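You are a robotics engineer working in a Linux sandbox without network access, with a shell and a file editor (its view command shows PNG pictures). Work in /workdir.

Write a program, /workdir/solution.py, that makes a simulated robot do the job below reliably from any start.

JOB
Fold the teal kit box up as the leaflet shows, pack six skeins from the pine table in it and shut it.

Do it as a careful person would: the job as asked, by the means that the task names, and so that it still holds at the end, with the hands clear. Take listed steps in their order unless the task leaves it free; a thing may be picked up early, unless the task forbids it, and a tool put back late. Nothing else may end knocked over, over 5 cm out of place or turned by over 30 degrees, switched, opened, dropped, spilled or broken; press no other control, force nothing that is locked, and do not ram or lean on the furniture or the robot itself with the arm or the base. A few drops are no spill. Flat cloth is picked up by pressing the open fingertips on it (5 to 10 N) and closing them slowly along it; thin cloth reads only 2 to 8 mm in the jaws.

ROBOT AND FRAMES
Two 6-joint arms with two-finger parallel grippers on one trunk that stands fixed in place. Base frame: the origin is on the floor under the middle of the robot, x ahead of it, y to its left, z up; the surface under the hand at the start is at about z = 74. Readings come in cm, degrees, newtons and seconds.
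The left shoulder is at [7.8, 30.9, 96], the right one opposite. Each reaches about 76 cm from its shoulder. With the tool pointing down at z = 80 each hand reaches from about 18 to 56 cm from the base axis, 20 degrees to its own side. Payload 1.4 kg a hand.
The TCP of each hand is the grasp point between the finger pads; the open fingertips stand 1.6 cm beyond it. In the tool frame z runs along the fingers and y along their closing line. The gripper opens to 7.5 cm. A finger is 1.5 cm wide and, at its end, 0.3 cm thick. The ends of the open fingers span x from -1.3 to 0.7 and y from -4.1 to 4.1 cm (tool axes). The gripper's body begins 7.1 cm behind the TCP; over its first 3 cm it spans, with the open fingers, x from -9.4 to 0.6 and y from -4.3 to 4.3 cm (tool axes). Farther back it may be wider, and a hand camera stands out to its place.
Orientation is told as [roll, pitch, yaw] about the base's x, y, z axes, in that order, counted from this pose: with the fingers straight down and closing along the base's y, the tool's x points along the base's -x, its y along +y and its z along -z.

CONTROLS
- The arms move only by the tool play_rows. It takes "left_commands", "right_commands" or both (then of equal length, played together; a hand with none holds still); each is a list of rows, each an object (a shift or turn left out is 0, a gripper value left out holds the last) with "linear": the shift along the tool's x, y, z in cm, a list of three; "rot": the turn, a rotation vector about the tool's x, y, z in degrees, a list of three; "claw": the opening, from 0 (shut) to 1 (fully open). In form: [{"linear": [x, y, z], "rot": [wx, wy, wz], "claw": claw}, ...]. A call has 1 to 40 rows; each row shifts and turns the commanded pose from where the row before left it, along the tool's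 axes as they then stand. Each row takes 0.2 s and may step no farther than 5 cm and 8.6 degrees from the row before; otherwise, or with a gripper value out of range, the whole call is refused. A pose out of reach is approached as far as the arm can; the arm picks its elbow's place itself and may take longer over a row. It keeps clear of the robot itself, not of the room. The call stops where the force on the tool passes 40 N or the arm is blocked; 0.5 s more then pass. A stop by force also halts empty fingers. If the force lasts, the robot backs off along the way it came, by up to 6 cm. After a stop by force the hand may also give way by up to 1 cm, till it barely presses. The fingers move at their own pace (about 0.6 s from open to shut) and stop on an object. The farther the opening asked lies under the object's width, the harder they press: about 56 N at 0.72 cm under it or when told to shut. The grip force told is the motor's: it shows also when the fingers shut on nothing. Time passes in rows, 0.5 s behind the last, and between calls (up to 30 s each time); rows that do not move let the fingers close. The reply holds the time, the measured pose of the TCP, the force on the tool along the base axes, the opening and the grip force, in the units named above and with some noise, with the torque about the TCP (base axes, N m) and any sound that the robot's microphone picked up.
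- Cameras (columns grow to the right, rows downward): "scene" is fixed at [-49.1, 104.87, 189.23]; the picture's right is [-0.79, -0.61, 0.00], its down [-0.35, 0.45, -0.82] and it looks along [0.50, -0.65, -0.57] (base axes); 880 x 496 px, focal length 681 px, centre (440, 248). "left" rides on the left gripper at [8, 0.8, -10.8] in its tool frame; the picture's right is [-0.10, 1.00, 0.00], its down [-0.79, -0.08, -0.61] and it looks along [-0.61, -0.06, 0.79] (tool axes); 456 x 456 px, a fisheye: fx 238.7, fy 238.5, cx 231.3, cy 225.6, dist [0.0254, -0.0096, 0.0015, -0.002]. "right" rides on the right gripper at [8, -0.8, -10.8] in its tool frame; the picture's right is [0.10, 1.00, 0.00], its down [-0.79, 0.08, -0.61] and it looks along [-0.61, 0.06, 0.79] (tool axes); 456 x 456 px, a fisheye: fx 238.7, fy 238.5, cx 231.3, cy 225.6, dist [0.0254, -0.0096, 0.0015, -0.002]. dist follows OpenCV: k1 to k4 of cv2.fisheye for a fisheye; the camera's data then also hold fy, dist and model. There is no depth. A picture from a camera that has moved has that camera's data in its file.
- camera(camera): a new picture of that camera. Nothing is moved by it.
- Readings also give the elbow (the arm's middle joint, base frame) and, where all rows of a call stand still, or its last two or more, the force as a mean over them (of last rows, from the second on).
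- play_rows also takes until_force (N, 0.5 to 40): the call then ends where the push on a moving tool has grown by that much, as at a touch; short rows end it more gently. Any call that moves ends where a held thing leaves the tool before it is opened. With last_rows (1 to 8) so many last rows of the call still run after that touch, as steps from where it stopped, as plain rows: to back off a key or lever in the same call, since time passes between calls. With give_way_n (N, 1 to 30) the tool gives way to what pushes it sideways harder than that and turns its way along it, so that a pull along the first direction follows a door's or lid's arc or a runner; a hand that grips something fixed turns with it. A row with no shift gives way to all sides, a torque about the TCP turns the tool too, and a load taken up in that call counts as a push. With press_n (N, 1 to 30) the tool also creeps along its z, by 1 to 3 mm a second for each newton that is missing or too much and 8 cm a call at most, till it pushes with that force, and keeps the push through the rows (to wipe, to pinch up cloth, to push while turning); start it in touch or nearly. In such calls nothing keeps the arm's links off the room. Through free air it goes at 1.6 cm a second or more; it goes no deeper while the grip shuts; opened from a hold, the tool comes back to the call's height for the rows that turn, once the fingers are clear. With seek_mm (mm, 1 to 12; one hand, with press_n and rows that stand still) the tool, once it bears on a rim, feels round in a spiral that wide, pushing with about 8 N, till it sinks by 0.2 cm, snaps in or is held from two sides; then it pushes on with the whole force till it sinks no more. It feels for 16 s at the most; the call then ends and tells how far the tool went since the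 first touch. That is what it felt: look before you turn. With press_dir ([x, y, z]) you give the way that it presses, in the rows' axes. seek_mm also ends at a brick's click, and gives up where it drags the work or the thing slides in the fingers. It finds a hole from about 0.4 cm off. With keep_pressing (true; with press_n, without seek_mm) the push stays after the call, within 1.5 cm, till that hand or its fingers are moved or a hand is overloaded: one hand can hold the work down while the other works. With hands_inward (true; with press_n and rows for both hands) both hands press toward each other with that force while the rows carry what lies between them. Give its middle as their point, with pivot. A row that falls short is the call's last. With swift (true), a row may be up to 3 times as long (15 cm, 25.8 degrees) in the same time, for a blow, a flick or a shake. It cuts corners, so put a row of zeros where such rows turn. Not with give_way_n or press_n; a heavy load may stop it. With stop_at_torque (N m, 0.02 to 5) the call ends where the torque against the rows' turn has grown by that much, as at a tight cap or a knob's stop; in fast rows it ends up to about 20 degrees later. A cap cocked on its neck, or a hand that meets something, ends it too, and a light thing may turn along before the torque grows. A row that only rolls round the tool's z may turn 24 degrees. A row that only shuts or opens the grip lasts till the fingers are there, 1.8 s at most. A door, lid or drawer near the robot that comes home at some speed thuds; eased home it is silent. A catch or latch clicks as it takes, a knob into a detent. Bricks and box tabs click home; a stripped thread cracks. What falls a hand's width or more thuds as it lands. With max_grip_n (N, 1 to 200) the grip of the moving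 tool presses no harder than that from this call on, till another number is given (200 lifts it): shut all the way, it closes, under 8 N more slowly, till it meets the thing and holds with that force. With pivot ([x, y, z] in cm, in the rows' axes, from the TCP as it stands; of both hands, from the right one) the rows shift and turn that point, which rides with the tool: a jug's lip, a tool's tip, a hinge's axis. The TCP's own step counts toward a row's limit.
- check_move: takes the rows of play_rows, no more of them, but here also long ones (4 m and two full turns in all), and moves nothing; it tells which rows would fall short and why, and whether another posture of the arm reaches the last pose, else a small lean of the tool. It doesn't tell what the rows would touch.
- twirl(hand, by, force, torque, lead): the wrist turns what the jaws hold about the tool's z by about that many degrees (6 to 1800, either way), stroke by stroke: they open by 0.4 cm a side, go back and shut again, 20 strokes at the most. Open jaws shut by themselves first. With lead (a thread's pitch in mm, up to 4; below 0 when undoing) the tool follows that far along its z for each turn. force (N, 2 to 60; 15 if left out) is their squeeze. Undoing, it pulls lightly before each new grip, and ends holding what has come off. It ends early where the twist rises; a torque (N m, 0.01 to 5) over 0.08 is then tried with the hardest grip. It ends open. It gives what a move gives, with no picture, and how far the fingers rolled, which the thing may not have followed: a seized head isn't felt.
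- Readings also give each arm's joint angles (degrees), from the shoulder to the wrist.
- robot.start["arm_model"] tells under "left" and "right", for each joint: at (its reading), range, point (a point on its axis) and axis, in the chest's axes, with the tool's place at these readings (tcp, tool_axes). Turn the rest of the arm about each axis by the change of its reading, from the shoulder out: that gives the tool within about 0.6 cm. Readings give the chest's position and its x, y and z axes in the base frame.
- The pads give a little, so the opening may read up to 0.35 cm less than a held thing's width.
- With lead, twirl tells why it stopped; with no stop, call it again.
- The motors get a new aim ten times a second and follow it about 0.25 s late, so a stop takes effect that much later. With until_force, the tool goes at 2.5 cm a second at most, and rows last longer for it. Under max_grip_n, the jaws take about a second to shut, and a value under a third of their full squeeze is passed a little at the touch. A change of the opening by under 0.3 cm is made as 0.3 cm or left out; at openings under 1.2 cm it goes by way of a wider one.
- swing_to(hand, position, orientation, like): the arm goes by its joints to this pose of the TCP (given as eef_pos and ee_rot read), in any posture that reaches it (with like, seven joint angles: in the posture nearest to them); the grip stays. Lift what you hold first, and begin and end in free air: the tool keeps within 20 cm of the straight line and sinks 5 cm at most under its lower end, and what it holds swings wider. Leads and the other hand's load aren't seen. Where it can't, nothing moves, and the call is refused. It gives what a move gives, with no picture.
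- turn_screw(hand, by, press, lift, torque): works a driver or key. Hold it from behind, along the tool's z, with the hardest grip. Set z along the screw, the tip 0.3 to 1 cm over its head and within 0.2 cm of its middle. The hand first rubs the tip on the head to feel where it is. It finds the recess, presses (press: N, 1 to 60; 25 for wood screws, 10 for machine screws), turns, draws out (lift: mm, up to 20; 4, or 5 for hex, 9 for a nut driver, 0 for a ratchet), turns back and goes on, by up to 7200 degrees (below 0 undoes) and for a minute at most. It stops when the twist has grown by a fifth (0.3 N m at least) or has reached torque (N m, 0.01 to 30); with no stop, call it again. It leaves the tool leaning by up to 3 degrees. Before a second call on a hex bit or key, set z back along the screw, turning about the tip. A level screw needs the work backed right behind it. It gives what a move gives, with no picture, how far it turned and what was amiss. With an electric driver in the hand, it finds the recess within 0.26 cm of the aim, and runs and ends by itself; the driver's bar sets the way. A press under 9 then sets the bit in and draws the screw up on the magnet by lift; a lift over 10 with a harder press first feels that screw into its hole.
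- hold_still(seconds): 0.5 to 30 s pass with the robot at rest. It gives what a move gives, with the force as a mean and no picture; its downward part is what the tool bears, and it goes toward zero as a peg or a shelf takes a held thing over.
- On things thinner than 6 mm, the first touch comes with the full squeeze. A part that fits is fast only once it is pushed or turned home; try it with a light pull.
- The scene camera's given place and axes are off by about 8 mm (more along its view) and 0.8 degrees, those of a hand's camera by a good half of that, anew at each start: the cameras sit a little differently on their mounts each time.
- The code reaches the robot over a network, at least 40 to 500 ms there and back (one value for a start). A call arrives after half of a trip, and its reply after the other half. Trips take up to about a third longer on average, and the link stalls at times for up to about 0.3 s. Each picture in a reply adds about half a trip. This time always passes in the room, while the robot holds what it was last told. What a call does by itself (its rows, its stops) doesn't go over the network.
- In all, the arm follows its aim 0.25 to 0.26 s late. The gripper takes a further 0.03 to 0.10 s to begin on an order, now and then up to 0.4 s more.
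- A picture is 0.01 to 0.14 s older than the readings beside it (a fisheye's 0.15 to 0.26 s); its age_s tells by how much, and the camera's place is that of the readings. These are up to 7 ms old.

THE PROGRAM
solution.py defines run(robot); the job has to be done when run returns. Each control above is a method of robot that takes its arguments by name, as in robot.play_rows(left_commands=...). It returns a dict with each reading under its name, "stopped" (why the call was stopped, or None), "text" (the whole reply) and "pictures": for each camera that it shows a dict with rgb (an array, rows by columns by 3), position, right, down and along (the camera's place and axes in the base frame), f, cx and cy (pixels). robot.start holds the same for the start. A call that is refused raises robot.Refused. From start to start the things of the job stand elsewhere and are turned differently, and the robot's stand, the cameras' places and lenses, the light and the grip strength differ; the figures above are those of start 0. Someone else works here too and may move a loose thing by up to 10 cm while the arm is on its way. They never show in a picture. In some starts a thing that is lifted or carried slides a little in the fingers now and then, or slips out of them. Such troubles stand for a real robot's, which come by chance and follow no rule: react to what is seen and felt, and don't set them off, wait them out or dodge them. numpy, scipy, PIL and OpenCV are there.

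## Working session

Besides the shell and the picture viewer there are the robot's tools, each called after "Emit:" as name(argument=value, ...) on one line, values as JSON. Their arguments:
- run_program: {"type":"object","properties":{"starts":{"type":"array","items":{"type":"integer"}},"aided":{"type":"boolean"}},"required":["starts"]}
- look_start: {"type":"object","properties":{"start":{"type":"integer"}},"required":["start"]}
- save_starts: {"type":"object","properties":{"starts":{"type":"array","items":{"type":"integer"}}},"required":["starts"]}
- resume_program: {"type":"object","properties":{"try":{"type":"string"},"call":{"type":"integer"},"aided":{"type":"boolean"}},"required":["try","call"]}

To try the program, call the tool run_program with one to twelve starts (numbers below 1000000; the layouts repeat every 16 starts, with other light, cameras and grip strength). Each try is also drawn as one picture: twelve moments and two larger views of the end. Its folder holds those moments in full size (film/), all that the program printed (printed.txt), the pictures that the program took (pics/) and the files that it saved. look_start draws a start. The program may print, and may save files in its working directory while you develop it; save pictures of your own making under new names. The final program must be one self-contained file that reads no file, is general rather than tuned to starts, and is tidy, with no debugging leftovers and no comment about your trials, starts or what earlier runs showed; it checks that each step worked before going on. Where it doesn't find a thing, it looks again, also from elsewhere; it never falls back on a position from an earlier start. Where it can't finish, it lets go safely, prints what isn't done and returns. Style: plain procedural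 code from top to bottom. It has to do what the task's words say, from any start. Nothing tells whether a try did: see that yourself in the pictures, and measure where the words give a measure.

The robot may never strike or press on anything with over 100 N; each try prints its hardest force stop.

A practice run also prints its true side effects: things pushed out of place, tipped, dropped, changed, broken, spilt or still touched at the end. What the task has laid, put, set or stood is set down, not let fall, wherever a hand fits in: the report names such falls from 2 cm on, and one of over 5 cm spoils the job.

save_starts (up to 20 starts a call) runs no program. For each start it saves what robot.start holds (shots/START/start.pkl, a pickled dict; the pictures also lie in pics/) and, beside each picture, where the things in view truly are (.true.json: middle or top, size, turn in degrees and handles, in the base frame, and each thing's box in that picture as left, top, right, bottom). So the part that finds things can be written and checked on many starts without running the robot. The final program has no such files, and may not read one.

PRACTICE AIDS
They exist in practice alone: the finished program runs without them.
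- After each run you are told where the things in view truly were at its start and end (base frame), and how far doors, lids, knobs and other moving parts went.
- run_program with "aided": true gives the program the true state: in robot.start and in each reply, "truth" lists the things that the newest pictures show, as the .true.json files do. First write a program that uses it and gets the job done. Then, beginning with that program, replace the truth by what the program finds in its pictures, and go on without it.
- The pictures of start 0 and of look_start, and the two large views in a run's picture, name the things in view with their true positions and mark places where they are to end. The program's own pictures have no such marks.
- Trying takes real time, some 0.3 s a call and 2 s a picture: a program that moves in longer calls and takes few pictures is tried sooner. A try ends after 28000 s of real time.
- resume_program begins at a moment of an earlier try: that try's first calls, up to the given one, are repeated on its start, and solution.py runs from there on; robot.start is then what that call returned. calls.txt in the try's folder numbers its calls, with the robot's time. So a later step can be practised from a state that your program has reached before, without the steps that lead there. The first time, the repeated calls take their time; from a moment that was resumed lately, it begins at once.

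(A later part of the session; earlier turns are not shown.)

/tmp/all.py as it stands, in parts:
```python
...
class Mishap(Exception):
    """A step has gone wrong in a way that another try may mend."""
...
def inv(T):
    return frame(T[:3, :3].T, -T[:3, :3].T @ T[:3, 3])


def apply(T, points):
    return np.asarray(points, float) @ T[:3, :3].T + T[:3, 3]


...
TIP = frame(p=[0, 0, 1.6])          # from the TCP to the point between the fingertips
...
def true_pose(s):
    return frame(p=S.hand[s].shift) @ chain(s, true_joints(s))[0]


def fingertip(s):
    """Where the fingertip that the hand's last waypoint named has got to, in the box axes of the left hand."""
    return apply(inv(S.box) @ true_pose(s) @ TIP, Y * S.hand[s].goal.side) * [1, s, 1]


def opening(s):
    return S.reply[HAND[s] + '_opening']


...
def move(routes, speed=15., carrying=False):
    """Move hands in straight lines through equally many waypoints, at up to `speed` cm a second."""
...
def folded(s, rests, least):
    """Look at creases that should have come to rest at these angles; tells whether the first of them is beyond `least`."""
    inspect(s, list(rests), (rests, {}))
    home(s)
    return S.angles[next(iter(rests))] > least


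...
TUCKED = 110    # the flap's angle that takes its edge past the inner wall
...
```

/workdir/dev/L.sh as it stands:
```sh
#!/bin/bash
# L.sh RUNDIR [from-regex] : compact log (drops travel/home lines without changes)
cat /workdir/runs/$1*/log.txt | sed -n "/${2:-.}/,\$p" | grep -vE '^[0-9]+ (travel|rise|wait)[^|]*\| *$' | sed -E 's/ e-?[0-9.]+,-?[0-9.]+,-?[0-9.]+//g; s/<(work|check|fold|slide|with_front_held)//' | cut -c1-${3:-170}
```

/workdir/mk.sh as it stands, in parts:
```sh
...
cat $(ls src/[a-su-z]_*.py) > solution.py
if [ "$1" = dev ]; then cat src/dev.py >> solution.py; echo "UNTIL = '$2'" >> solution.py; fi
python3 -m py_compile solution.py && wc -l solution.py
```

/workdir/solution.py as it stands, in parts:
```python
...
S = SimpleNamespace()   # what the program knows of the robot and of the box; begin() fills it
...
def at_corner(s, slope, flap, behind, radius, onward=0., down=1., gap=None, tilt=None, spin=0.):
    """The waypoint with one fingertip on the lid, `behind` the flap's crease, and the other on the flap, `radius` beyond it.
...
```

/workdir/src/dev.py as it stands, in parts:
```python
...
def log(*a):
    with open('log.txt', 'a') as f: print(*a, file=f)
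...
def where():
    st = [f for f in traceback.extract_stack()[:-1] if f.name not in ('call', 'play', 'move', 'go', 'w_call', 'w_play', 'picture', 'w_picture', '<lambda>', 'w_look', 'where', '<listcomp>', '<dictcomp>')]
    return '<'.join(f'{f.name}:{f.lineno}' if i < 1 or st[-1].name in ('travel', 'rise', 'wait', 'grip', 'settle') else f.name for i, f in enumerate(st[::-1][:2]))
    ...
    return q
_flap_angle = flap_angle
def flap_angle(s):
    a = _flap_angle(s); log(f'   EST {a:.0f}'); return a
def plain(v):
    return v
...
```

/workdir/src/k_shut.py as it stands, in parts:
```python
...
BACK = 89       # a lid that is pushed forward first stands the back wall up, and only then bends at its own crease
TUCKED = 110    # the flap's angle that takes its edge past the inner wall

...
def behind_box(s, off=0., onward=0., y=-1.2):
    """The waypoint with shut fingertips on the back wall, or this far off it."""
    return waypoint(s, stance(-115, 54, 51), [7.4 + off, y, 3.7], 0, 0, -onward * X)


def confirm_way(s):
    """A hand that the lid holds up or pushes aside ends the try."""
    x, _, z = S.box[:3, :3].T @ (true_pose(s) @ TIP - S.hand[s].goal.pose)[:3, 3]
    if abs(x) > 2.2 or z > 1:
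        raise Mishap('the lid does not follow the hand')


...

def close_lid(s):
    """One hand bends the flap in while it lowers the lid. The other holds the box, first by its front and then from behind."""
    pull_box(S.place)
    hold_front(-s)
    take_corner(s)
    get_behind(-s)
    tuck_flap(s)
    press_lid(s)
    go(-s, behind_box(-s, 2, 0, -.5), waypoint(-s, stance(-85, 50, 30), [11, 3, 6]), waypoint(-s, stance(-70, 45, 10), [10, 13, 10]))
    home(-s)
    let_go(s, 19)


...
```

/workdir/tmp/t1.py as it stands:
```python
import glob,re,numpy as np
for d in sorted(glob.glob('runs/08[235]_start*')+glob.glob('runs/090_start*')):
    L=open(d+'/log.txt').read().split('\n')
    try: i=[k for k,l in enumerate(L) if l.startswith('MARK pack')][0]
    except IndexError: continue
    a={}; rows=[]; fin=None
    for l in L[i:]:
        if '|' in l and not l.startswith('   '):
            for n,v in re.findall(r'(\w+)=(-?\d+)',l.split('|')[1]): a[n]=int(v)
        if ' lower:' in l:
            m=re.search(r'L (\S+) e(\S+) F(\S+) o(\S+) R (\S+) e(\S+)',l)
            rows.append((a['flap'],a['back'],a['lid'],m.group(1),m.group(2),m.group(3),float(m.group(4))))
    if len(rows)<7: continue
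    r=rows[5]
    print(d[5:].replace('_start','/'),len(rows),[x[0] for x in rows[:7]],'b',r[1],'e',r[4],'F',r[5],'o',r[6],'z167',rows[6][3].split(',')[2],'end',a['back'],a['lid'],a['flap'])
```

```bash
cd /workdir; sed -i "s#glob.glob('runs/08\[235\]_start\*')+glob.glob('runs/090_start\*')#glob.glob('runs/'+__import__('sys').argv[1]+'_start*')#" tmp/t1.py; python3 tmp/t1.py 095; for d in runs/095*; do echo $d $(grep EST $d/log.txt | head -5 | awk '{print $2}'); done; dev/L.sh 095_start58 'MARK pack' 200 | grep -E 'take_corner|lower|get_behind|press_lid|LOOK|BACKOFF|EST|TEXT' | head -75
```

```text
095/1012 9 [91, 107, 107, 107, 107, 107, 106] b 90 e -0.3,-0.0,-0.0 F 5,-0,-2 o 3.9 z167 7.03 end 88 95 84
095/22 9 [102, 114, 114, 114, 115, 115, 115] b 90 e -0.1,-0.0,0.1 F 4,0,-2 o 3.9 z167 7.23 end 87 93 87
095/26 9 [94, 110, 110, 110, 110, 110, 110] b 90 e -0.2,-0.1,0.1 F 4,-1,-4 o 3.9 z167 7.15 end 87 94 86
095/35 9 [92, 107, 106, 106, 106, 106, 106] b 90 e -0.1,-0.4,0.2 F 3,1,-0 o 3.9 z167 7.24 end 88 93 87
095/36 9 [90, 104, 104, 104, 104, 104, 103] b 90 e -0.3,0.1,-0.1 F 3,1,1 o 3.9 z167 6.78 end 88 95 84
095/47 9 [91, 104, 104, 104, 104, 104, 103] b 90 e -0.3,-0.0,-0.1 F 5,0,-1 o 3.9 z167 6.94 end 88 94 85
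095/51 9 [91, 102, 102, 102, 102, 102, 100] b 91 e -0.1,-0.2,0.2 F 4,1,-2 o 3.9 z167 7.04 end 87 95 85
095/52 9 [94, 104, 104, 104, 104, 104, 104] b 90 e -0.2,0.0,0.0 F 6,-1,-4 o 4.0 z167 6.97 end 88 95 85
095/58 45 [102, 127, 130, 130, 130, 130, 130] b 90 e 0.7,-0.1,0.7 F 3,-2,-5 o 4.0 z167 7.48 end 40 36 74
095/60 9 [89, 112, 111, 111, 111, 111, 108] b 91 e -0.0,-0.1,0.2 F 3,1,-0 o 4.0 z167 7.23 end 87 93 86
095/71 9 [90, 105, 105, 105, 105, 105, 104] b 90 e -0.2,-0.3,0.1 F 4,1,-1 o 4.0 z167 7.07 end 88 95 85
runs/095_start1012 108 107 107 108 109
runs/095_start19
runs/095_start22 116 116 116 117 116
runs/095_start26 112 111 111 110 111
runs/095_start35 116 115 116 116 117
runs/095_start36 107 107 108 108 109
runs/095_start47 106 107 106 107 107
runs/095_start51 111 112 112 112 112
runs/095_start52 106 107 106 108 109
runs/095_start58 126 128 128 127 126
runs/095_start60 116 116 115 115 115
runs/095_start71 109 109 110 110 110
   LOOK#102 R confirm_place:1026<take_front True 34.3,1.7,-0.6 true 34.5,1.7,74.1,-1.0,0.0 fit 77/0.56/0.00/0.12
731 take_corner:1647<close_lid L 21.54,0.38,10.21 F1,-0,-1 o7.3 | 
732 take_corner:1648<close_lid L 7.30,0.44,15.92 F-1,1,3 o7.3 | box 34.4,1.7,74.2,-1.0,0.0 lid=5 back=86
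733 take_corner:1653<close_lid L 2.89,0.50,15.79 F-2,-0,-1 o7.3 | box 34.4,1.8,74.3,-1.0,1.0 front=90 lid=20 back=91
734 take_corner:1654<close_lid L 2.25,0.55,15.78 F-1,0,1 o3.4 | box 34.4,1.8,74.2,-1.0,0.0 lid=23 front=90
735 take_corner:1655<close_lid L 1.86,0.14,15.92 F-1,1,-1 o3.1 | box 34.3,1.8,74.2,-1.0,0.0 flap=59 back=90
736 take_corner:1657<close_lid L 2.91,0.26,13.97 F2,1,-3 o3.9 | box 34.3,1.8,74.1,-1.0,0.0 flap=97 lid=25
737 get_behind:1662<close_lid R -6.30,6.94,5.60 F-0,0,-0 o2.0 | inner=98
738 get_behind:1663<close_lid R 9.01,-0.51,3.79 F-0,0,0 o0.0 | box 34.4,1.8,74.1,-1.0,0.0 
739 get_behind:1665<close_lid R 7.34,-1.05,3.39 F-1,-0,-0 o0.0 | box 34.3,1.8,74.1,-1.0,0.0 beL=90
740 lower:1689<tuck_flap L 1.97,0.40,12.27 F1,0,-4 o4.7 R 6.89,-1.04,3.60 F-3,-0,0 o0.0 | box 34.1,1.9,74.1,-1.0,0.0 flap=102 lid=33
741 lower:1689<tuck_flap L 1.01,0.47,11.31 F1,0,-2 o3.8 R 6.72,-1.03,3.64 F-2,-0,0 o0.0 | box 33.9,1.9,74.1,-1.0,0.0 flap=127 lid=40
   EST 126
742 lower:1689<tuck_flap L 0.53,0.45,10.68 F2,-1,-3 o4.0 R 6.56,-1.00,3.67 F-2,-0,0 o0.0 | box 33.7,1.9,74.1,-1.0,0.0 flap=130 lid=44
   EST 128
743 lower:1689<tuck_flap L 0.03,0.46,10.15 F2,-1,-4 o4.0 R 6.58,-1.08,3.65 F-1,0,0 o0.0 | lid=49
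   EST 128
744 lower:1689<tuck_flap L -0.45,0.40,9.65 F2,-1,-3 o4.0 R 6.60,-1.08,3.68 F-1,-0,0 o0.0 | lid=54
   EST 127
745 lower:1689<tuck_flap L -0.71,0.41,9.29 F3,-2,-5 o4.0 R 6.66,-1.16,3.51 F-1,1,0 o0.0 | lid=56
   EST 126
746 lower:1689<tuck_flap L -1.59,0.44,7.48 F3,-2,-5 o4.0 R 6.68,-1.17,3.68 F-1,0,0 o0.0 | lid=72
747 lower:1689<tuck_flap L -1.68,0.42,7.20 F1,-1,-6 o4.7 R 6.69,-1.17,3.60 F-0,0,0 o0.0 | flap=118 lid=74
748 lower:1689<tuck_flap L -1.44,0.47,7.35 F-1,-0,-2 o5.1 R 7.05,-1.28,3.73 F0,1,0 o0.0 | box 33.6,1.9,74.1,-1.0,0.0 flap=99 lid=72
749 press_lid:1671<close_lid L -0.75,0.32,7.11 F1,-4,-14 o7.5 | back=86 flap=90 lid=77 beL=89
750 press_lid:1671<close_lid L -0.77,0.34,7.08 F1,-4,-14 o7.5 | 
751 press_lid:1671<close_lid L -0.81,0.36,7.06 F1,-4,-15 o7.5 | 
752 press_lid:1671<close_lid L -0.82,0.37,7.04 F1,-4,-17 o7.5 | 
753 press_lid:1671<close_lid L -0.81,0.39,7.01 F1,-4,-19 o7.5 | 
754 wait:608<press_lid:1674 L -0.81,0.38,7.01 F1,-4,-19 o7.5 R 7.07,-1.32,3.77 F0,1,1 o0.0 | flap=89
755 press_lid:1675<close_lid L -0.83,0.29,7.17 F-1,-1,-2 o7.5 | 
   LOOK#103 L inspect:796 True 28.2,2.0,2.8 true 28.5,2.0,74.1,3.0,0.0 back=47.6(50.5) lid=48.9(45.0) fit 21/0.47/1.19/0.31
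   LOOK#104 R confirm_place:1026<take_front True 28.3,2.0,2.6 true 28.5,2.0,74.1,3.0,0.0 fit 103/0.54/0.03/0.12
   LOOK#105 R inspect:796 True 34.4,0.6,0.2 true 34.5,0.8,74.1,0.0,0.0 fit 142/0.57/0.00/0.13
   LOOK#106 R confirm_place:1026<take_front True 34.3,0.8,0.0 true 34.5,0.8,74.1,0.0,0.0 fit 92/0.55/0.01/0.12
787 take_corner:1652<close_lid L 10.02,0.50,15.07 F-0,0,2 o7.5 | 
788 take_corner:1653<close_lid L 1.87,0.55,15.61 F-0,-0,-0 o7.5 | lid=54 back=67
789 take_corner:1654<close_lid L 1.58,0.41,15.87 F0,0,1 o3.4 | lid=45 back=51
790 take_corner:1655<close_lid L 1.56,0.64,15.55 F-0,-0,0 o3.1 | box 34.4,0.9,74.1,0.0,0.0 
791 take_corner:1657<close_lid L 4.03,0.92,13.00 F0,-0,-0 o3.8 | lid=43 back=43
792 get_behind:1662<close_lid R -6.38,6.83,5.70 F-0,1,1 o2.0 | box 34.4,0.8,74.1,0.0,0.0 inner=99
793 get_behind:1663<close_lid R 9.40,-0.41,3.74 F-0,-1,0 o0.0 | box 31.4,5.8,74.1,8.0,0.0 lid=39 back=38
794 get_behind:1665<close_lid R 7.04,-0.64,2.95 F-1,-1,-0 o0.0 | box 29.7,7.5,74.1,0.0,0.0 flap=73 back=36 lid=34
795 lower:1689<tuck_flap L 2.26,1.18,11.58 F1,-1,-2 o4.7 R 5.81,-0.62,3.35 F-1,-1,-0 o0.0 | box 29.1,8.5,74.1,-3.0,0.0 back=35 flap=90
796 lower:1689<tuck_flap L 1.57,0.92,10.67 F0,0,-0 o4.2 R 5.53,-0.85,3.46 F-0,-1,0 o0.0 | back=38 lid=35 flap=74
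   EST 140
797 lower:1689<tuck_flap L 0.17,0.88,9.92 F0,0,0 o4.2 R 5.67,-1.04,3.52 F0,-0,0 o0.0 | 
   EST 136
798 lower:1689<tuck_flap L -0.64,0.86,9.34 F0,0,0 o4.2 R 6.33,-1.27,3.61 F-0,1,0 o0.0 | 
   EST 127
799 lower:1689<tuck_flap L -1.05,0.87,8.78 F-0,0,1 o4.2 R 6.40,-1.33,3.54 F0,1,1 o0.0 | 
   EST 125
800 lower:1689<tuck_flap L -1.46,0.91,8.25 F-0,0,1 o4.2 R 6.67,-1.38,3.54 F-0,1,1 o0.0 | 
   EST 118
801 lower:1689<tuck_flap L -2.32,1.13,6.44 F0,-0,0 o4.2 R 6.65,-1.38,3.53 F-0,1,0 o0.0 | 
802 lower:1689<tuck_flap L -2.66,1.43,6.08 F1,-0,-2 o4.6 R 6.63,-1.35,3.54 F-0,1,0 o0.0 | 
803 lower:1689<tuck_flap L -2.79,1.34,6.17 F-0,-0,-0 o5.2 R 6.97,-1.36,3.59 F-0,1,0 o0.0 | 
804 press_lid:1671<close_lid L -2.31,1.09,4.45 F0,-0,-1 o7.5 | 
806 press_lid:1675<close_lid L -1.80,0.59,5.89 F-0,0,2 o7.5 | 
   LOOK#107 L inspect:796 True 28.8,8.3,-2.8 true 29.1,8.5,74.1,-3.0,0.0 back=39.9(38.1) lid=32.1(35.1) fit 162/0.62/0.01/0.14
   LOOK#108 R confirm_place:1026<take_front True 28.8,8.4,-3.0 true 29.1,8.5,74.1,-3.0,0.0 fit 80/0.58/0.01/0.12
   LOOK#109 R inspect:796 False 34.5,1.0,0.0 true 34.5,1.2,74.1,0.0,0.0 fit 162/0.73/0.06/0.15
   LOOK#110 R inspect:796 True 34.5,1.3,0.2 true 34.5,1.2,74.1,0.0,0.0 fit 87/0.63/0.05/0.14
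   LOOK#111 R confirm_place:1026<take_front False 34.5,1.3,0.2 true 34.5,1.2,74.1,0.0,0.0 fit 76/0.50/0.01/0.13
839 travel:581<take_corner:1646 L 13.08,0.51,24.22 F-0,0,0 o7.5 | box 34.4,1.2,74.1,0.0,0.0 
840 take_corner:1647<close_lid L 16.09,0.60,13.43 F0,-0,-1 o7.5 | 
841 take_corner:1648<close_lid L 6.93,0.58,16.00 F-0,0,1 o7.5 | lid=45 back=57
842 take_corner:1653<close_lid L 1.82,0.67,15.68 F-1,-0,-1 o7.5 | lid=54 back=67
843 take_corner:1654<close_lid L 1.46,0.46,15.71 F0,0,0 o3.4 | lid=45 back=51
844 take_corner:1655<close_lid L 1.47,0.57,15.56 F0,0,0 o3.1 | 
845 take_corner:1657<close_lid L 4.02,0.89,13.02 F0,-0,-0 o3.9 | box 34.3,1.2,74.1,0.0,0.0 flap=74 lid=42 back=43
846 get_behind:1662<close_lid R -6.30,6.90,5.62 F0,-0,-1 o2.0 | inner=100
847 get_behind:1663<close_lid R 9.32,-0.32,3.66 F-1,-0,0 o0.0 | box 31.4,6.3,74.1,8.0,0.0 flap=74 lid=39 back=38
848 get_behind:1665<close_lid R 7.05,-0.62,2.95 F-1,-1,-0 o0.0 | box 29.6,8.3,74.1,0.0,0.0 flap=73 back=36 lid=35
849 lower:1689<tuck_flap L 2.43,1.14,11.38 F1,-1,-1 o4.7 R 5.93,-0.57,3.19 F-1,-1,0 o0.0 | box 29.0,9.3,74.1,-4.0,0.0 back=34 flap=93
```

```bash
cd /workdir; dev/L.sh 095_start19 'MARK fold_back_ears' 170 | grep -vE 'at_front_wall|take_front|release_front' | cut -c1-175 | head -64; sed -n 75,150p src/i_back.py
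```

```text
MARK fold_back_ears call 351 time 673.9 | sR=89 beR=89 feR=89 sL=91 feL=90 beL=89 front=90 inner=93 rim=86
   LOOK#46 R confirm_place:1026<tip_box True 36.2,0.6,1.8 true 36.1,0.5,74.2,2.0,0.0 fit 113/0.76/0.00/0.11
354 tip_box:1195<tip R 2.39,9.74,2.25 F1,-0,-1 o4.0 | 
355 tip_box:1196<tip R 2.39,9.79,2.20 F0,0,-0 o0.5 | box 36.1,0.3,74.2,2.0,0.0 
356 grip:600<tip_box:1197 R 2.42,9.74,2.19 F0,0,-0 o0.2 | box 36.1,0.2,74.2,2.0,0.0 
357 tip_box:1199<tip R 2.21,10.54,5.07 F-1,-1,-4 o0.2 | box 36.7,-0.3,78.8,-1.0,40.0 sR=92 back=40
358 wait:608<tip_box:1200 R 2.25,10.52,5.10 F-1,-1,-6 o0.2 | box 36.8,-0.3,78.8,-1.0,40.0 
359 tip_box:1201<tip R 1.71,9.85,2.51 F4,-0,-3 o0.2 | box 36.0,0.0,74.6,4.0,3.0 back=16
360 grip:600<tip_box:1202 R 2.34,9.72,2.39 F1,0,-2 o4.0 | box 36.0,0.0,74.1,4.0,0.0 back=15
   LOOK#47 R inspect:796ed True 35.8,0.1,4.0 true 36.0,0.0,74.1,4.0,0.0 back=15.6(15.3?) fit 181/0.82/0.00/0.13
MARK start_back call 367 time 710.6 | sR=92 beR=89 feR=89 sL=91 feL=90 beL=89 back=15 front=90 inner=93 rim=86
373 slide:1367 R -10.92,6.63,2.93 F0,-0,-0 o0.9 | box 32.2,-0.4,74.2,-1.0,0.0 
   LOOK#49 R inspect:796 True 32.1,-0.3,-0.3 true 32.2,-0.4,74.1,0.0,0.0 fit 175/0.81/0.00/0.13
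386 hold_front:1354 R -6.61,7.01,2.62 F-1,3,2 o0.9 | 
388 twist_wing:1425 L 23.99,11.62,2.24 F-1,1,2 o7.5 | box 32.1,-0.5,74.1,0.0,0.0 lid=-2 back=11
389 twist_wing:1426 L 22.36,11.76,3.24 F-2,-0,1 o7.5 | back=16
390 twist_wing:1427 L 4.82,11.65,13.42 F-0,1,0 o7.5 | box 32.1,-0.5,74.2,0.0,0.0 
391 wait:608<twist_wing:1428 L 4.80,11.65,13.41 F-0,1,0 o7.5 R -6.63,7.00,2.62 F-1,3,1 o0.9 | box 32.1,-0.5,74.1,0.0,0.0 
392 twist_wing:1429 L 6.73,12.25,13.79 F-0,1,1 o4.1 | box 32.1,-0.5,74.2,0.0,0.0 
393 grip:600<twist_wing:1430 L 6.83,12.25,13.79 F-0,0,0 o0.0 | box 32.1,-0.5,74.1,0.0,0.0 
   BACKOFF Mishap('the wing is not in the jaws')
395 rise:615<back_off:854 R -6.63,6.94,2.67 F-1,3,5 o2.1 | rim=84
396 rise:615<back_off:859 L 6.91,12.12,21.97 F-0,1,1 o1.2 | back=13
   LOOK#51 L inspect:796ed False 32.1,-0.3,-0.3 true 32.1,-0.5,74.1,0.0,0.0 wL=0.0(0.0?) back=15.6(12.8) fit 193/0.90/0.00/0.14
   LOOK#52 L inspect:796ed False 32.1,-0.3,-0.3 true 32.1,-0.5,74.1,0.0,0.0 wL=0.0(0.0?) back=15.6(12.8) fit 176/0.84/0.00/0.13
   LOOK#53 L inspect:796ed True 31.9,-0.6,0.7 true 32.1,-0.5,74.1,0.0,0.0 wL=5.6(-0.5) back=12.3(12.8) fit 183/0.76/0.00/0.14
415 hold_front:1354 R -6.45,7.14,2.90 F-0,-0,-6 o0.9 | box 32.0,-0.5,74.2,1.0,0.0 
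416 travel:581<twist_wing:1424 L 23.84,11.78,16.94 F-0,0,1 o7.5 | box 31.9,-0.5,74.2,1.0,0.0 
417 twist_wing:1425 L 24.19,11.65,1.53 F-1,0,1 o7.5 | box 31.9,-0.5,74.1,1.0,0.0 lid=-3 back=7
418 twist_wing:1426 L 21.66,11.43,1.90 F-1,0,1 o7.5 | wL=-1 lid=-4 back=9
419 twist_wing:1427 L 4.93,11.70,13.60 F0,-0,-1 o7.5 | box 31.9,-0.5,74.2,1.0,0.0 
421 twist_wing:1429 L 6.70,12.34,13.71 F0,-0,0 o0.8 | 
422 grip:600<twist_wing:1430 L 6.80,12.32,13.74 F-0,-0,0 o0.0 | 
   BACKOFF Mishap('the wing is not in the jaws')
424 rise:615<back_off:854 R -6.57,6.98,2.94 F0,0,0 o2.1 | box 31.9,-0.5,74.1,1.0,0.0 rim=84 inner=95
425 rise:615<back_off:859 L 6.99,12.21,22.00 F-0,0,0 o1.2 | back=12
   LOOK#55 L inspect:796ed False 31.9,-0.6,0.7 true 31.9,-0.5,74.1,1.0,0.0 wL=5.6(-1.3?) back=12.3(11.6) fit 195/0.89/0.00/0.14
   LOOK#56 L inspect:796ed False 31.9,-0.6,0.7 true 31.9,-0.5,74.1,1.0,0.0 wL=5.6(-1.3?) back=12.3(11.6) fit 184/0.87/0.00/0.13
435 travel:581<inspect:795 L 6.10,9.99,16.75 F-0,0,2 o7.5 | lid=-3
   LOOK#57 L inspect:796ed True 31.8,-0.6,1.7 true 31.9,-0.5,74.1,1.0,0.0 wL=4.2(-1.3) back=10.1(11.6) fit 178/0.75/0.00/0.14
444 hold_front:1354 R -6.52,7.00,2.75 F-1,2,1 o0.9 | 
446 twist_wing:1425 L 24.57,11.61,1.01 F0,-0,-1 o7.5 | box 31.8,-0.6,74.1,1.0,0.0 back=5
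447 twist_wing:1426 L 21.95,11.49,1.17 F-1,-0,1 o7.5 | box 31.8,-0.6,74.1,2.0,0.0 back=6
448 twist_wing:1427 L 4.83,11.81,13.62 F0,-1,-2 o7.5 | box 31.7,-0.6,74.2,2.0,0.0 
449 wait:608<twist_wing:1428 L 4.76,11.82,13.54 F0,-0,-1 o7.5 R -6.58,7.01,2.75 F-1,2,-0 o0.9 | box 31.7,-0.6,74.1,2.0,0.0 
450 twist_wing:1429 L 6.84,12.26,13.81 F0,0,1 o0.9 | 
451 grip:600<twist_wing:1430 L 6.97,12.26,13.78 F-0,-0,0 o0.0 | 
   BACKOFF Mishap('the wing is not in the jaws')
453 rise:615<back_off:854 R -6.61,6.96,2.78 F-0,2,4 o2.1 | inner=96
454 rise:615<back_off:859 L 7.27,12.20,22.17 F-0,-0,-1 o1.2 | back=8
   LOOK#59 L inspect:796ed False 31.8,-0.6,1.7 true 31.7,-0.6,74.1,2.0,0.0 wL=4.2(-1.3?) back=10.1(7.7) fit 197/0.89/0.00/0.14
   LOOK#60 L inspect:796ed True 31.6,-0.7,2.3 true 31.7,-0.6,74.1,2.0,0.0 wL=-1.0(-1.3?) back=5.7(7.7) fit 182/0.88/0.00/0.13
GAVE UP GiveUp('the left wing could not be started')
MARK failed_fold_left_wing call 465 time 922.4 | sR=92 beR=89 feR=89 sL=91 feL=90 beL=89 back=8 front=90 inner=96 rim=84 lid=-3 wL=-1

    s = near_hand()
    work('the back wall could not be started', tip, lambda: folded(s, {'back': 24}, 15))


# ------------------------------------------------------------------ the wings and the flap

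def on_panel(s, name, angles, point, way, gap=0.):
    """The waypoint with the jaws across a panel at a point of the flat blank, the fingers lying along the heading `way` in it."""
    F, along = panel_frames(angles)[INDEX[name]], np.array([cosd(way), sind(way), 0])
    return waypoint(s, F[:3, :3] @ np.array([np.cross(along, Z), -Z, along]).T, apply(F, [*point, CARD / 2]), gap)


def twist_wing(s):
    """Raise the back wall and the lid with a finger behind the wing, then pinch the wing and turn it in."""
    def behind(x, z, push=(0, 0)):
        return waypoint(s, stance(-90, 45), [x, 11.8, z], OPEN, 1, (push[0], 0, push[1]))

    def raising(angle, onward, up):
        return behind(6.9 + 16.2 * cosd(angle), 16.2 * sind(angle) - 2.2, (-onward, up))

    def pinching(back, wing, gap=0., point=(20.7, 12.2)):
        return on_panel(s, ('wing', 1), {'back': back, ('wing', 1): wing}, point, -130, gap)

    now = S.angles['back']
    x = 8.2 + 16.4 * cosd(now)
    travel(s, behind(x, 17))
    go(s, behind(x, 16.2 * sind(now) - 2.2))
    go(s, raising(now, 0, 0), raising(now + 2, 2, 1.5), speed=5)
    go(s, *[raising(angle, 2, np.interp(angle, [35, 75], [2, 0])) for angle in np.linspace(now + 8, 92, 9)], speed=8)
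    wait(5)
    go(s, pinching(90, 0, .8), speed=5)
    grip(s)
    if opening(s) < .08:
        raise Mishap('the wing is not in the jaws')
    go(s, *[pinching(np.interp(wing, [0, 50, 90, 120], [90, 75, 75, 85]), wing) for wing in np.linspace(0, 110, 9)], speed=8)
    wait(5)
    go(s, *[pinching(back, wing) for back, wing in ((78, 95), (72, 80), (68, 63), (55, 63))], speed=8)
    go(s, pinching(55, 63, 2.5), pinching(55, 63, 2.5, (23.5, 16)), speed=8)
    let_go(s, 21)


def nip_wing(s):
    """Raise the lid by its flap with one finger, and squeeze the wing against the lid with the other."""
    def hook(x, y, z, slant, gap=OPEN, lean=0, inward=0):
        """x and y give the straight edge of the finger that is behind the lid."""
        return waypoint(s, stance(0, lean, 90 - slant), [x + .7 * sind(slant), y + .7 * cosd(slant), z], gap, -1, -inward * Y)

    def nip(inside, width, slant, inward=0):
        """The other finger's edge is `inside` the wing's crease, and `width` before the lid."""
        gap = (width + .25) / cosd(slant)
        return hook(7, 9.3 - inside - gap * sind(slant), 13.8, slant, gap, 0, inward)

    x, z = 8.4 + 21.3 * cosd(S.angles['back']), 21.3 * sind(S.angles['back'])
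    travel(s, hook(x - 8, 8, z + 7, 55, lean=15))
    go(s, hook(x, 7, z + 2, 55, lean=15), hook(x + .7, 7, z - 2.2, 55, lean=15))
    go(s, hook(17, 7, 14.5, 55, lean=8), hook(12, 7, 14.5, 55), hook(7, 7.4, 13.8, 58), speed=10)
    go(s, nip(-2.6, 2.4, 58), speed=5)
    for step in ((0, 2.4, 50, 1), (2, 2.4, 40, 2), (4, 2.4, 28, 2), (4.8, 2.3, 18, 2)):
        go(s, nip(*step), speed=5)
    go(s, nip(4.8, 1.4, 8, 1), speed=3)
    wait(5)
    go(s, nip(4, 4.5, 12), nip(1.5, 5.5, 35), hook(7, 7, 13.8, 50), speed=8)
    go(s, hook(12, 7, 14.5, 50), hook(17, 7, 15.5, 50, lean=8), hook(x - 2, 7, z + 3, 50, lean=15), hook(x - 8, 8, z + 7, 50, lean=15), speed=10)
    home(s)


def with_front_held(s, action):
    pull_box(S.place)
    hold_front(-s)
    action(s)
    release_front(-s)


def fold_wing(s):
    wing = 'wing', s
```

```bash
cd /workdir; sed -n 62,77p src/i_back.py; sed -n 149,189p src/i_back.py; grep -n "def tip_box" -A16 src/h_front.py | cut -d- -f2-; grep -n "def folded" -A14 src/*.py | cut -d- -f3-; for d in runs/08[235]_start* runs/09[05]_start*; do sed -n '/MARK fold_back_ears/,/MARK fold_left_wing/p' $d/log.txt | awk -v d=${d#runs/} '/tip_box:/{if(match($0,/back=[0-9]+/))t=t" "substr($0,RSTART+5,RLENGTH-5)} /LOOK.*back=/{if(!m&&match($0,/back=[0-9.]+\([0-9.]+/))l=l" "substr($0,RSTART+5,RLENGTH-5)} /MARK start_back/{m=1} /BACKOFF/{b++} END{printf "%s:%s |%s b%d; ",d,t,l,b}'; done | sed 's/_start/\//g' | fold -w 220
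```

```text
def fold_back_ears():
    S.angles.update({(name, s): 90 for s in HAND for name in ('side', 'front ear')})
    S.place = place_at(36.5)
    for s in HAND:
        pull_box(S.place)
        fold_ear(s, 'back ear', bend_back_ear)


def start_back():
    def tip():
        pull_box(S.place)
        tip_box(s, 1, 62, frame(p=-5.5 * X) @ S.place)

    s = near_hand()
    work('the back wall could not be started', tip, lambda: folded(s, {'back': 24}, 15))
def fold_wing(s):
    wing = 'wing', s
    work(f'the {HAND[s]} wing could not be started', lambda: with_front_held(s, twist_wing), lambda: folded(s, {wing: 61, 'back': 44}, 48))
    work(f'the {HAND[s]} wing is not folded in', lambda: with_front_held(s, nip_wing), lambda: folded(s, {wing: 92, 'back': 44}, 87))


def fold_left_wing():
    S.place = place_at(32)
    fold_wing(1)


def fold_right_wing():
    fold_wing(-1)


def twist_flap(s):
    """Raise the lid by its flap, pinch the flap and turn it in. It is left springy, for it holds the lid by pressing on the wall."""
    def behind(x, z, lean):
        return waypoint(s, rot(-Y * lean) @ stance(-90, 15), [x, 5.5, z], 5, 1)

    def pinching(back, flap, gap=0., x=26.):
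        return on_panel(s, 'flap', {'back': back, 'flap': flap}, (x, 5.5), -165, gap)

    x, z = 8.4 + 21.3 * cosd(S.angles['back']), 21.3 * sind(S.angles['back'])
    travel(s, behind(x - 6, z + 7, 15))
    go(s, behind(x, z + 2, 15), behind(x + .5, z - 2.2, 15))
    go(s, behind(17, 16, 8), behind(12, 18, 0), behind(7.2, 19.1, 0), speed=10)
    go(s, pinching(90, 0, .8), speed=5)
    grip(s)
    if opening(s) < .08:
        raise Mishap('the flap is not in the jaws')
    go(s, *[pinching(np.interp(flap, [0, 40, 95], [90, 65, 38]), flap) for flap in np.linspace(0, 95, 10)], speed=8)
    wait(5)
    go(s, *[pinching(44, flap) for flap in np.linspace(95, 55, 5)], speed=8)
    go(s, pinching(44, 55, 3), pinching(44, 55, 3, 32), speed=8)
    home(s)


def fold_flap():
    s = near_hand()
    work('the flap is not folded', lambda: with_front_held(s, twist_flap), lambda: folded(s, {'flap': 54, 'back': 44}, 44))
5:def tip_box(s, end, top, goal):
    """Take the box by a side wall and tip it over its front (-1) or back (1) crease, so that the table folds that wall."""
    grasp, tilt = ([1.5, 9.8, 1.9], 11) if end < 0 else ([2.5, 9.75, 2.2], -38)

    def at_wall(above, gap, tipped=0.):
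        axes = blend(S.box, goal, min(1, tipped / 40)) @ hinge(Y * end * tipped, X * end * 6.9)
        return waypoint(s, stance(tilt=tilt), grasp + Z * above, gap, 0, rot(-Y * end * tipped) @ -Z * min(tipped / 3, 5.5), axes)

    travel(s, at_wall(8, 4))
    confirm_place(s)
    go(s, at_wall(0, 4))
    go(s, at_wall(0, .6), speed=5)
    grip(s)
    route = [at_wall(0, 0, tipped) for tipped in np.linspace(0, top, 9)]
    go(s, *route, speed=8, carrying=True)
    wait(5)
    go(s, *route[::-1], speed=8, carrying=True)
src/f_space.py:189:def folded(s, rests, least):
    """Look at creases that should have come to rest at these angles; tells whether the first of them is beyond `least`."""
    inspect(s, list(rests), (rests, {}))
    home(s)
    return S.angles[next(iter(rests))] > least


def bring(s, slide, goal):
    """Slide the box till it is seen to be at its goal."""
    def check():
        inspect(s)
        home(s)
        return not apart(S.box, goal, 1.2, 3)

    if apart(S.box, goal, 1.2, 3):
082/18: 54 24 23 | 22.8(22.9 b0; 082/19: 53 24 | 23.9(23.2 b0; 082/20: 55 25 | 25.2(24.7 b0; 082/21: 55 24 | 24.8(24.4 b0; 082/22: 53 24 | 23.7(23.5 b0; 082/23: 54 24 | 24.2(24.1 b0; 082/24: 55 24 | 23.5(24.2 b0; 082/25:
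 54 24 | 24.5(24.2 b0; 082/26: 54 24 | 22.4(23.7 b0; 082/27: 54 24 | 22.9(23.9 b0; 082/29: 55 24 | 24.3(24.2 b0; 082/30: 54 24 | 23.6(23.4 b0; 083/13: 56 25 | 24.8(24.7 b0; 083/17: 55 24 | 24.5(24.3 b0; 083/28: 55 24 | 2
4.3(24.1 b0; 083/31: 55 24 | 24.9(24.3 b0; 083/32: 54 24 | 24.4(23.9 b0; 083/35: 53 23 | 23.9(22.9 b0; 083/36: 54 24 | 24.2(24.0 b0; 083/38: 54 24 | 24.2(23.9 b0; 083/41: 54 24 | 23.7(23.3 b0; 083/44: 54 24 | 24.1(24.0 b
0; 083/47: | b0; 083/48: 54 24 | 24.9(23.7 b0; 085/47: 55 24 | 24.7(24.0 b0; 085/49: | b0; 085/50: 54 24 | 23.5(23.5 b0; 085/51: 53 24 | 23.6(23.0 b0; 085/52: 54 24 23 | 23.6(23.2 b0; 085/53: 54 24 | 24.3(23.9 b0; 085/54
: 54 24 | 23.7(23.7 b0; 085/55: 54 24 | 23.7(23.7 b0; 085/56: 55 24 | 24.0(24.3 b0; 085/57: 19 7 55 24 | 6.7(6.5 24.3(24.0 b0; 085/58: 54 24 | 22.5(23.6 b0; 085/59: 54 24 | 22.8(23.7 b0; 090/60: 55 25 | 24.8(24.6 b0; 090
/61: 54 24 | 24.0(24.2 b0; 090/62: 54 24 | 24.2(23.9 b0; 090/63: 55 24 | 24.1(23.7 b0; 090/64: 54 24 | 24.7(23.9 b0; 090/65: 55 24 | 24.7(24.1 b0; 090/66: 54 24 | 23.4(23.6 b0; 090/67: 53 23 | 24.0(23.0 b0; 090/68: 56 25
 | 24.9(25.0 b0; 090/69: 54 24 | 24.4(24.1 b0; 090/70: 54 24 | 23.8(23.9 b0; 090/71: 54 24 | 23.3(23.2 b0; 095/1012: 55 24 | 24.1(24.2 b0; 095/19: 40 16 15 | 15.6(15.3 b3; 095/22: 54 24 | 23.6(23.8 b0; 095/26: 55 24 | 23
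.0(23.7 b0; 095/35: 53 24 | 23.9(23.3 b0; 095/36: 54 24 | 24.9(24.1 b0; 095/47: 55 24 | 24.7(24.1 b0; 095/51: 53 23 | 23.6(22.9 b0; 095/52: 55 24 | 24.6(23.8 b0; 095/58: 54 24 | 22.8(23.7 b0; 095/60: 54 24 | 24.7(24.2 b0
; 095/71: 54 24 | 23.9(23.9 b0; 
```

```bash
cd /workdir
grep -n "work(" src/[g-j]_*.py | cut -c1-230; sed -n '/^def fold_side/,/^def shift_box/p;/^def fold_ear/,$p' src/g_walls.py | grep -n "folded\|work\|return" ; sed -n '/^def start_front/,/^$/p' src/h_front.py; python3 - <<'E'
import glob,re,numpy as np,collections
D=collections.defaultdict(list)
for d in sorted(glob.glob('runs/08[235]_start*')+glob.glob('runs/09[05]_start*')):
    L=open(d+'/log.txt').read().split('\n'); cur=[]
    for l in L:
        m=re.match(r'   LOOK#\d+ . inspect\S+ True \S+ true \S+ (\w+)=(-?[\d.]+)\((-?[\d.]+)',l)
        if m: cur.append((m.group(1),float(m.group(2)),float(m.group(3))))
        if l.startswith('MARK'):
            for n,e,t in cur: D[l.split()[1],n[:-1] if n[-1] in 'LR' else n].append((e,t))
            cur=[]
for k,v in D.items():
    v=np.array(v); e=np.sort(v[:,0]); groups=np.split(e,np.where(np.diff(e)>2.5)[0]+1)
    print(k,' '.join(f'{g[0]:.0f}..{g[-1]:.0f}x{len(g)}' for g in groups),'err sd',np.round(np.std(v[:,0]-v[:,1]),1))
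E
```

```text
src/g_walls.py:74:    work(f'the {HAND[s]} side is not up', lambda: bend_side(s), lambda: folded(s, rests, 84), 4)
src/g_walls.py:115:    work(f'the {HAND[s]} {name} is not folded in', lambda: bend(s), lambda: folded(s, {(name, s): 89}, 85.5))
src/h_front.py:36:    work('the front wall could not be started', tip, lambda: folded(s, {'front': 21}, 17), 5)
src/h_front.py:142:    work('the inner wall is not locked', fold, check, 4)
src/i_back.py:77:    work('the back wall could not be started', tip, lambda: folded(s, {'back': 24}, 15))
src/i_back.py:151:    work(f'the {HAND[s]} wing could not be started', lambda: with_front_held(s, twist_wing), lambda: folded(s, {wing: 61, 'back': 44}, 48))
src/i_back.py:152:    work(f'the {HAND[s]} wing is not folded in', lambda: with_front_held(s, nip_wing), lambda: folded(s, {wing: 92, 'back': 44}, 87))
src/i_back.py:189:    work('the flap is not folded', lambda: with_front_held(s, twist_flap), lambda: folded(s, {'flap': 54, 'back': 44}, 44))
3:    work(f'the {HAND[s]} side is not up', lambda: bend_side(s), lambda: folded(s, rests, 84), 4)
10:    return waypoint(s, stance(spin=angle - 180 if end < 0 else -angle), point, gap, finger)
27:        return waypoint(s, stance(spin=-140), point, gap, -1)
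45:    work(f'the {HAND[s]} {name} is not folded in', lambda: bend(s), lambda: folded(s, {(name, s): 89}, 85.5))
46:    work(f'the {HAND[s]} {name} is not folded in', lambda: bend(s), lambda: folded(s, {(name, s): 89}, 85.5))
def start_front():
    def tip():
        shift_box(s, S.place)
        tip_box(s, -1, 45, frame(p=1.5 * X) @ S.place)

('fold_sides', 's') 82..82x1 90..95x118 err sd 1.2
('fold_front_ears', 'fe') -3..-2x3 89..95x118 err sd 14.7
('start_front', 'front') 20..25x59 err sd 1.2
('lock_front', 'front') 86..89x59 err sd 0.6
('fold_back_ears', 'be') 84..85x2 88..93x116 err sd 0.7
('start_back', 'back') 7..7x1 16..16x1 22..25x57 err sd 0.5
('fold_left_wing', 'w') 62..66x57 71..71x1 92..98x57 err sd 2.0
('fold_right_wing', 'w') 64..65x57 92..97x57 err sd 0.6
('fold_flap', 'flap') 50..53x57 err sd 0.8
('shut', 'back') 32..32x1 83..85x55 94..94x1 err sd 1.6
('failed_fold_back_ears', 'be') -43..-43x3 err sd 0.3
('failed_fold_left_wing', 'w') -1..-1x1 4..6x2 err sd 2.6
('failed_shut', 'back') 36..40x4 48..48x1 err sd 1.5
```

```bash
cd /workdir; cat > tmp/t2.py <<'E'
import glob,re,numpy as np
out=[]
for d in sorted(glob.glob('runs/08[235]_start*')+glob.glob('runs/09[05]_start*')):
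    L=open(d+'/log.txt').read().split('\n')
    try: i=[k for k,l in enumerate(L) if l.startswith('MARK pack')][0]
    except IndexError: continue
    a={}; rows=[]
    for l in L[i:]:
        if '|' in l and not l.startswith('   '):
            for n,v in re.findall(r'(\w+)=(-?\d+)',l.split('|')[1]): a[n]=int(v)
        if ' lower:' in l:
            m=re.search(r'L (\S+) e(\S+) F(\S+) o(\S+) R (\S+) e(\S+)',l)
            x,_,z=map(float,m.group(1).split(',')); r=float(m.group(5).split(',')[0])-.45
            v=complex(x-r,z-4.8); rows.append((np.degrees(np.angle(v)+.3/abs(v)),a['back']+a['lid'],z,a['flap']))
    if len(rows)>=9 and rows[0][3]>70: out.append((*rows[6],rows[7][1],rows[8][1],rows[8][3],d[5:].replace('_start','/')))
for o in sorted(out)[:12]+sorted(out)[-3:]: print('est %.1f true %d z %.2f flap %d | next %d %d flap %d %s'%o)
print(np.percentile([o[0] for o in out],[10,50,90]))
E
python3 tmp/t2.py; python3 - <<'E'
import sys; sys.path.insert(0,'/workdir')
import solution as m, numpy as np
m.S.box=np.eye(4)
for f in (80,90,100,105,110,120): print(f, round(m.at_corner(1,150,f,3.7,2.3).gap,2))
E
```

```text
est 160.9 true 163 z 8.04 flap 96 | next 161 144 flap 84 083/35
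est 163.2 true 162 z 7.48 flap 130 | next 164 162 flap 99 095/58
est 165.2 true 166 z 7.37 flap 95 | next 167 169 flap 92 082/19
est 165.6 true 168 z 7.24 flap 106 | next 168 169 flap 92 095/35
est 165.8 true 168 z 7.27 flap 102 | next 169 169 flap 92 090/60
est 165.8 true 168 z 7.26 flap 112 | next 169 169 flap 95 085/47
est 165.9 true 167 z 7.23 flap 115 | next 168 169 flap 94 095/22
est 165.9 true 168 z 7.23 flap 108 | next 168 169 flap 94 095/60
est 166.3 true 170 z 7.22 flap 98 | next 170 170 flap 92 083/36
est 166.3 true 168 z 7.20 flap 102 | next 168 168 flap 92 085/50
est 166.3 true 168 z 7.22 flap 101 | next 169 169 flap 93 082/24
est 166.4 true 169 z 7.19 flap 94 | next 168 169 flap 92 085/51
est 168.2 true 171 z 6.94 flap 103 | next 171 172 flap 92 095/47
est 168.9 true 169 z 6.84 flap 102 | next 169 168 flap 92 083/41
est 169.2 true 171 z 6.78 flap 103 | next 170 170 flap 92 095/36
[165.82441009 167.08210735 167.86506929]
80 4.95
90 4.65
100 4.32
105 4.14
110 3.96
120 3.58
```

```bash
cd /workdir; python3 - <<'E'
p='src/k_shut.py'; t=open(p).read()
t=t.replace("TUCKED = 110    # the flap's angle that takes its edge past the inner wall","TUCKED = 107    # a flap that is bent this far, or up to 10 degrees farther, goes in past the inner wall")
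a,b=t.index('def flap_angle'),t.index('def close_lid')
t=t[:a]+'''def corner_angles(s):
    """The lid's slope and the flap's angle, reckoned from the fingertips on these two and from those on the back wall."""
    near, far = apply(inv(S.box) @ true_pose(s) @ TIP, np.outer([-s, s], Y * opening(s) / 2)) @ [1, 0, 1j]
    root = fingertip(-s)[0] - .45 + 4.8j
    slope = np.angle(far - root) + .3 / abs(far - root)
    return np.degrees(slope), np.angle((near - root) / np.exp(1j * slope) - 12.8, deg=True)


def tuck_flap(s):
    """Lower the lid while the flap is bent step by step and then kept bent, till the flap's edge is behind the inner wall."""
    def lower(slope, flap, onward, down=.7, radius=2.3, gap=None, tilt=None):
        move({s: [at_corner(s, slope, flap, 3.7, radius, onward, down, gap, tilt)], -s: [behind_box(-s, 0, .8 * onward)]}, speed=5)

    flap, onward = 90, 4
    for first in (0, 2, 2):
        for slope in (128, 136, 143, 149, 154, 158)[first:]:
            lower(slope, flap, onward)
            confirm_way(s)
            bent = corner_angles(s)[1]
            onward += np.clip((np.clip(bent, min(flap, TUCKED), TUCKED + 10) - bent) / 15, -1.5, .8)
            flap = np.clip(flap + 10 * np.sign(np.clip(bent, TUCKED, TUCKED + 10) - bent), 90, 120)
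        lower(167, flap, onward, 1.5)
        if corner_angles(s)[0] > 164.3:
            lower(167, 90, 1, 2.5)
            lower(168, 85, 0, 3, 1, 5.2, -10)     # takes the near fingertip away
            return confirm_way(s)
        flap, onward = min(flap + 10, 120), onward + 1
    raise Mishap('the flap does not go in')


'''+t[b:]
open(p,'w').write(t)
p='src/dev.py'; t=open(p).read()
a,b=t.index('_flap_angle = flap_angle'),t.index('def plain(v):')
t=t[:a]+'''_corner_angles = corner_angles
def corner_angles(s):
    a = _corner_angles(s); f = sys._getframe(1).f_locals; log(f'   EST {a[0]:.1f} {a[1]:.0f} plan {f.get("flap")} {f.get("onward", 0):.1f}'); return a
'''+t[b:]
open(p,'w').write(t)
p='src/i_back.py'; t=open(p).read()
t=t.replace("folded(s, {'back': 24}, 15))","folded(s, {'back': 24}, 20))")
open(p,'w').write(t)
E
./mk.sh dev; grep "MARK pack" runs/095_start58/log.txt | cut -c1-40; cat > dev/T.sh <<'E'
#!/bin/bash
# T.sh RUN [n] : closing log
sed -n '/MARK pack\|resumed/,$p' /workdir/runs/$1*/log.txt | grep -E 'take_corner:|lower:|get_behind:|press_lid:|LOOK.*back=|BACKOFF|EST|GAVE|FINI' | grep -v '^[0-9]* \(travel\|wait\)' | sed -E 's/<[a-z_]+//; s/:[0-9]+//; s/ e-?[0-9.]+,-?[0-9.]+,-?[0-9.]+//g; s/,74\.[12]//; s/ (front|be.|fe.|s[LR]|rim|inner)=[0-9]+//g; s/ F[-0-9,]+ o0.0//' | awk '/EST/{printf "%s",$0;next}{printf "\n%s",$0}' | head -${2:-40}; echo
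E
chmod +x dev/T.sh
```

```text
1920 solution.py
MARK pack call 723 time 1307.9 | sR=90 b
```

Emit:
resume_program(try="095_start58", call=723, aided=true)

```text
start 58: the program ran to its end; ended at 1396 s after 39 calls; force stops 0; side effects: none; picture: runs/096_start58/film.png
truly, at the start (base frame, cm): teal kit box middle [31.9, 6.9, 74.1], turned -95.0 degrees; skein middle [36.8, -20.1, 75.3], turned -7.0 degrees; teal kit box inside top [32.1, 6.9, 74.3], turned -95.0 degrees; skein middle [44.7, -22.2, 75.3], turned 25.0 degrees; skein middle [36.6, 27.1, 75.3], turned 170.0 degrees; skein middle [44.9, 26.3, 75.3], turned -143.0 degrees; skein middle [55.1, 25.4, 75.3], turned -120.0 degrees; skein middle [21.8, -16.5, 75.3], turned -42.0 degrees; teal kit box right side middle [30.8, -5.0, 74.1], turned to 0.0 degrees (shut 90.0, open 0.0); teal kit box right back ear middle [40.0, -5.9, 74.1], turned to 0.0 degrees (shut 90.0, open 0.0); teal kit box right front ear middle [21.3, -4.1, 74.1], turned to -0.0 degrees (shut 90.0, open 0.0); leaf pair middle [27.5, 47.0, 79.5], turned 0.0 degrees; leaf pair middle [27.5, 52.2, 79.5], turned 0.0 degrees; leaf pair middle [27.5, 41.8, 79.5], turned 0.0 degrees; leaf pair middle [27.5, 57.4, 79.5], turned 0.0 degrees; teal kit box back wall middle [41.2, 6.1, 74.1], turned to -0.0 degrees (shut 90.0, open 0.0)
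truly, at the end (base frame, cm): teal kit box inside top [34.2, 1.9, 74.3], turned -91.0 degrees; leaf pair middle [27.5, 41.8, 79.5], turned 0.0 degrees; teal kit box left lid wing middle [34.7, 11.1, 77.1], turned to 92.2 degrees (shut 90.0, open 0.0); teal kit box left side middle [34.2, 11.6, 76.5], turned to 90.5 degrees (shut 90.0, open 0.0); leaf pair middle [27.5, 47.0, 79.5], turned 0.0 degrees; teal kit box right side middle [33.8, -7.7, 76.5], turned to 90.4 degrees (shut 90.0, open 0.0); teal kit box right lid wing middle [34.2, -7.1, 77.1], turned to 96.1 degrees (shut 90.0, open 0.0); teal kit box lid middle [34.7, 1.9, 78.8], turned to 92.7 degrees (shut 90.0, open 0.0); teal kit box wall top middle [27.4, 2.1, 78.9], turned to 80.9 degrees (shut 90.0, open 0.0); teal kit box lid flap middle [28.2, 2.1, 76.9], turned to 86.9 degrees (shut 90.0, open 0.0); leaf pair middle [27.5, 52.2, 79.5], turned 0.0 degrees; teal kit box inner wall middle [27.8, 2.1, 76.6], turned to 98.1 degrees (shut 90.0, open 0.0); teal kit box front wall middle [27.1, 2.1, 76.5], turned to 89.5 degrees (shut 90.0, open 0.0); teal kit box back wall middle [41.0, 1.8, 76.5], turned to 87.3 degrees (shut 90.0, open 0.0); leaf stand middle [27.5, 52.2, 75.5], turned -90.0 degrees; leaflet middle [63.0, -35.3, 87.3], turned -87.0 degrees
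truly, parts that move: teal kit box right side turns from 90 (shut) to 0 (open) degrees: 0 at the start, 0 to 159.9 on the way, 90.4 at the end; teal kit box right back ear turns from 90 (shut) to 0 (open) degrees: 0 at the start, -75.7 to 151.6 on the way, 89.4 at the end; teal kit box right front ear turns from 90 (shut) to 0 (open) degrees: -0 at the start, -75.7 to 150.5 on the way, 89.6 at the end; teal kit box back wall turns from 90 (shut) to 0 (open) degrees: -0 at the start, -1 to 90.5 on the way, 87.3 at the end; teal kit box left side turns from 90 (shut) to 0 (open) degrees: 0 at the start, 0 to 160 on the way, 90.5 at the end; teal kit box left front ear turns from 90 (shut) to 0 (open) degrees: -0 at the start, -76.2 to 150.7 on the way, 89.6 at the end; teal kit box left back ear turns from 90 (shut) to 0 (open) degrees: 0 at the start, -76.1 to 151.2 on the way, 89.4 at the end; teal kit box front wall turns from 90 (shut) to 0 (open) degrees: -0 at the start, -0 to 90.6 on the way, 89.5 at the end
```

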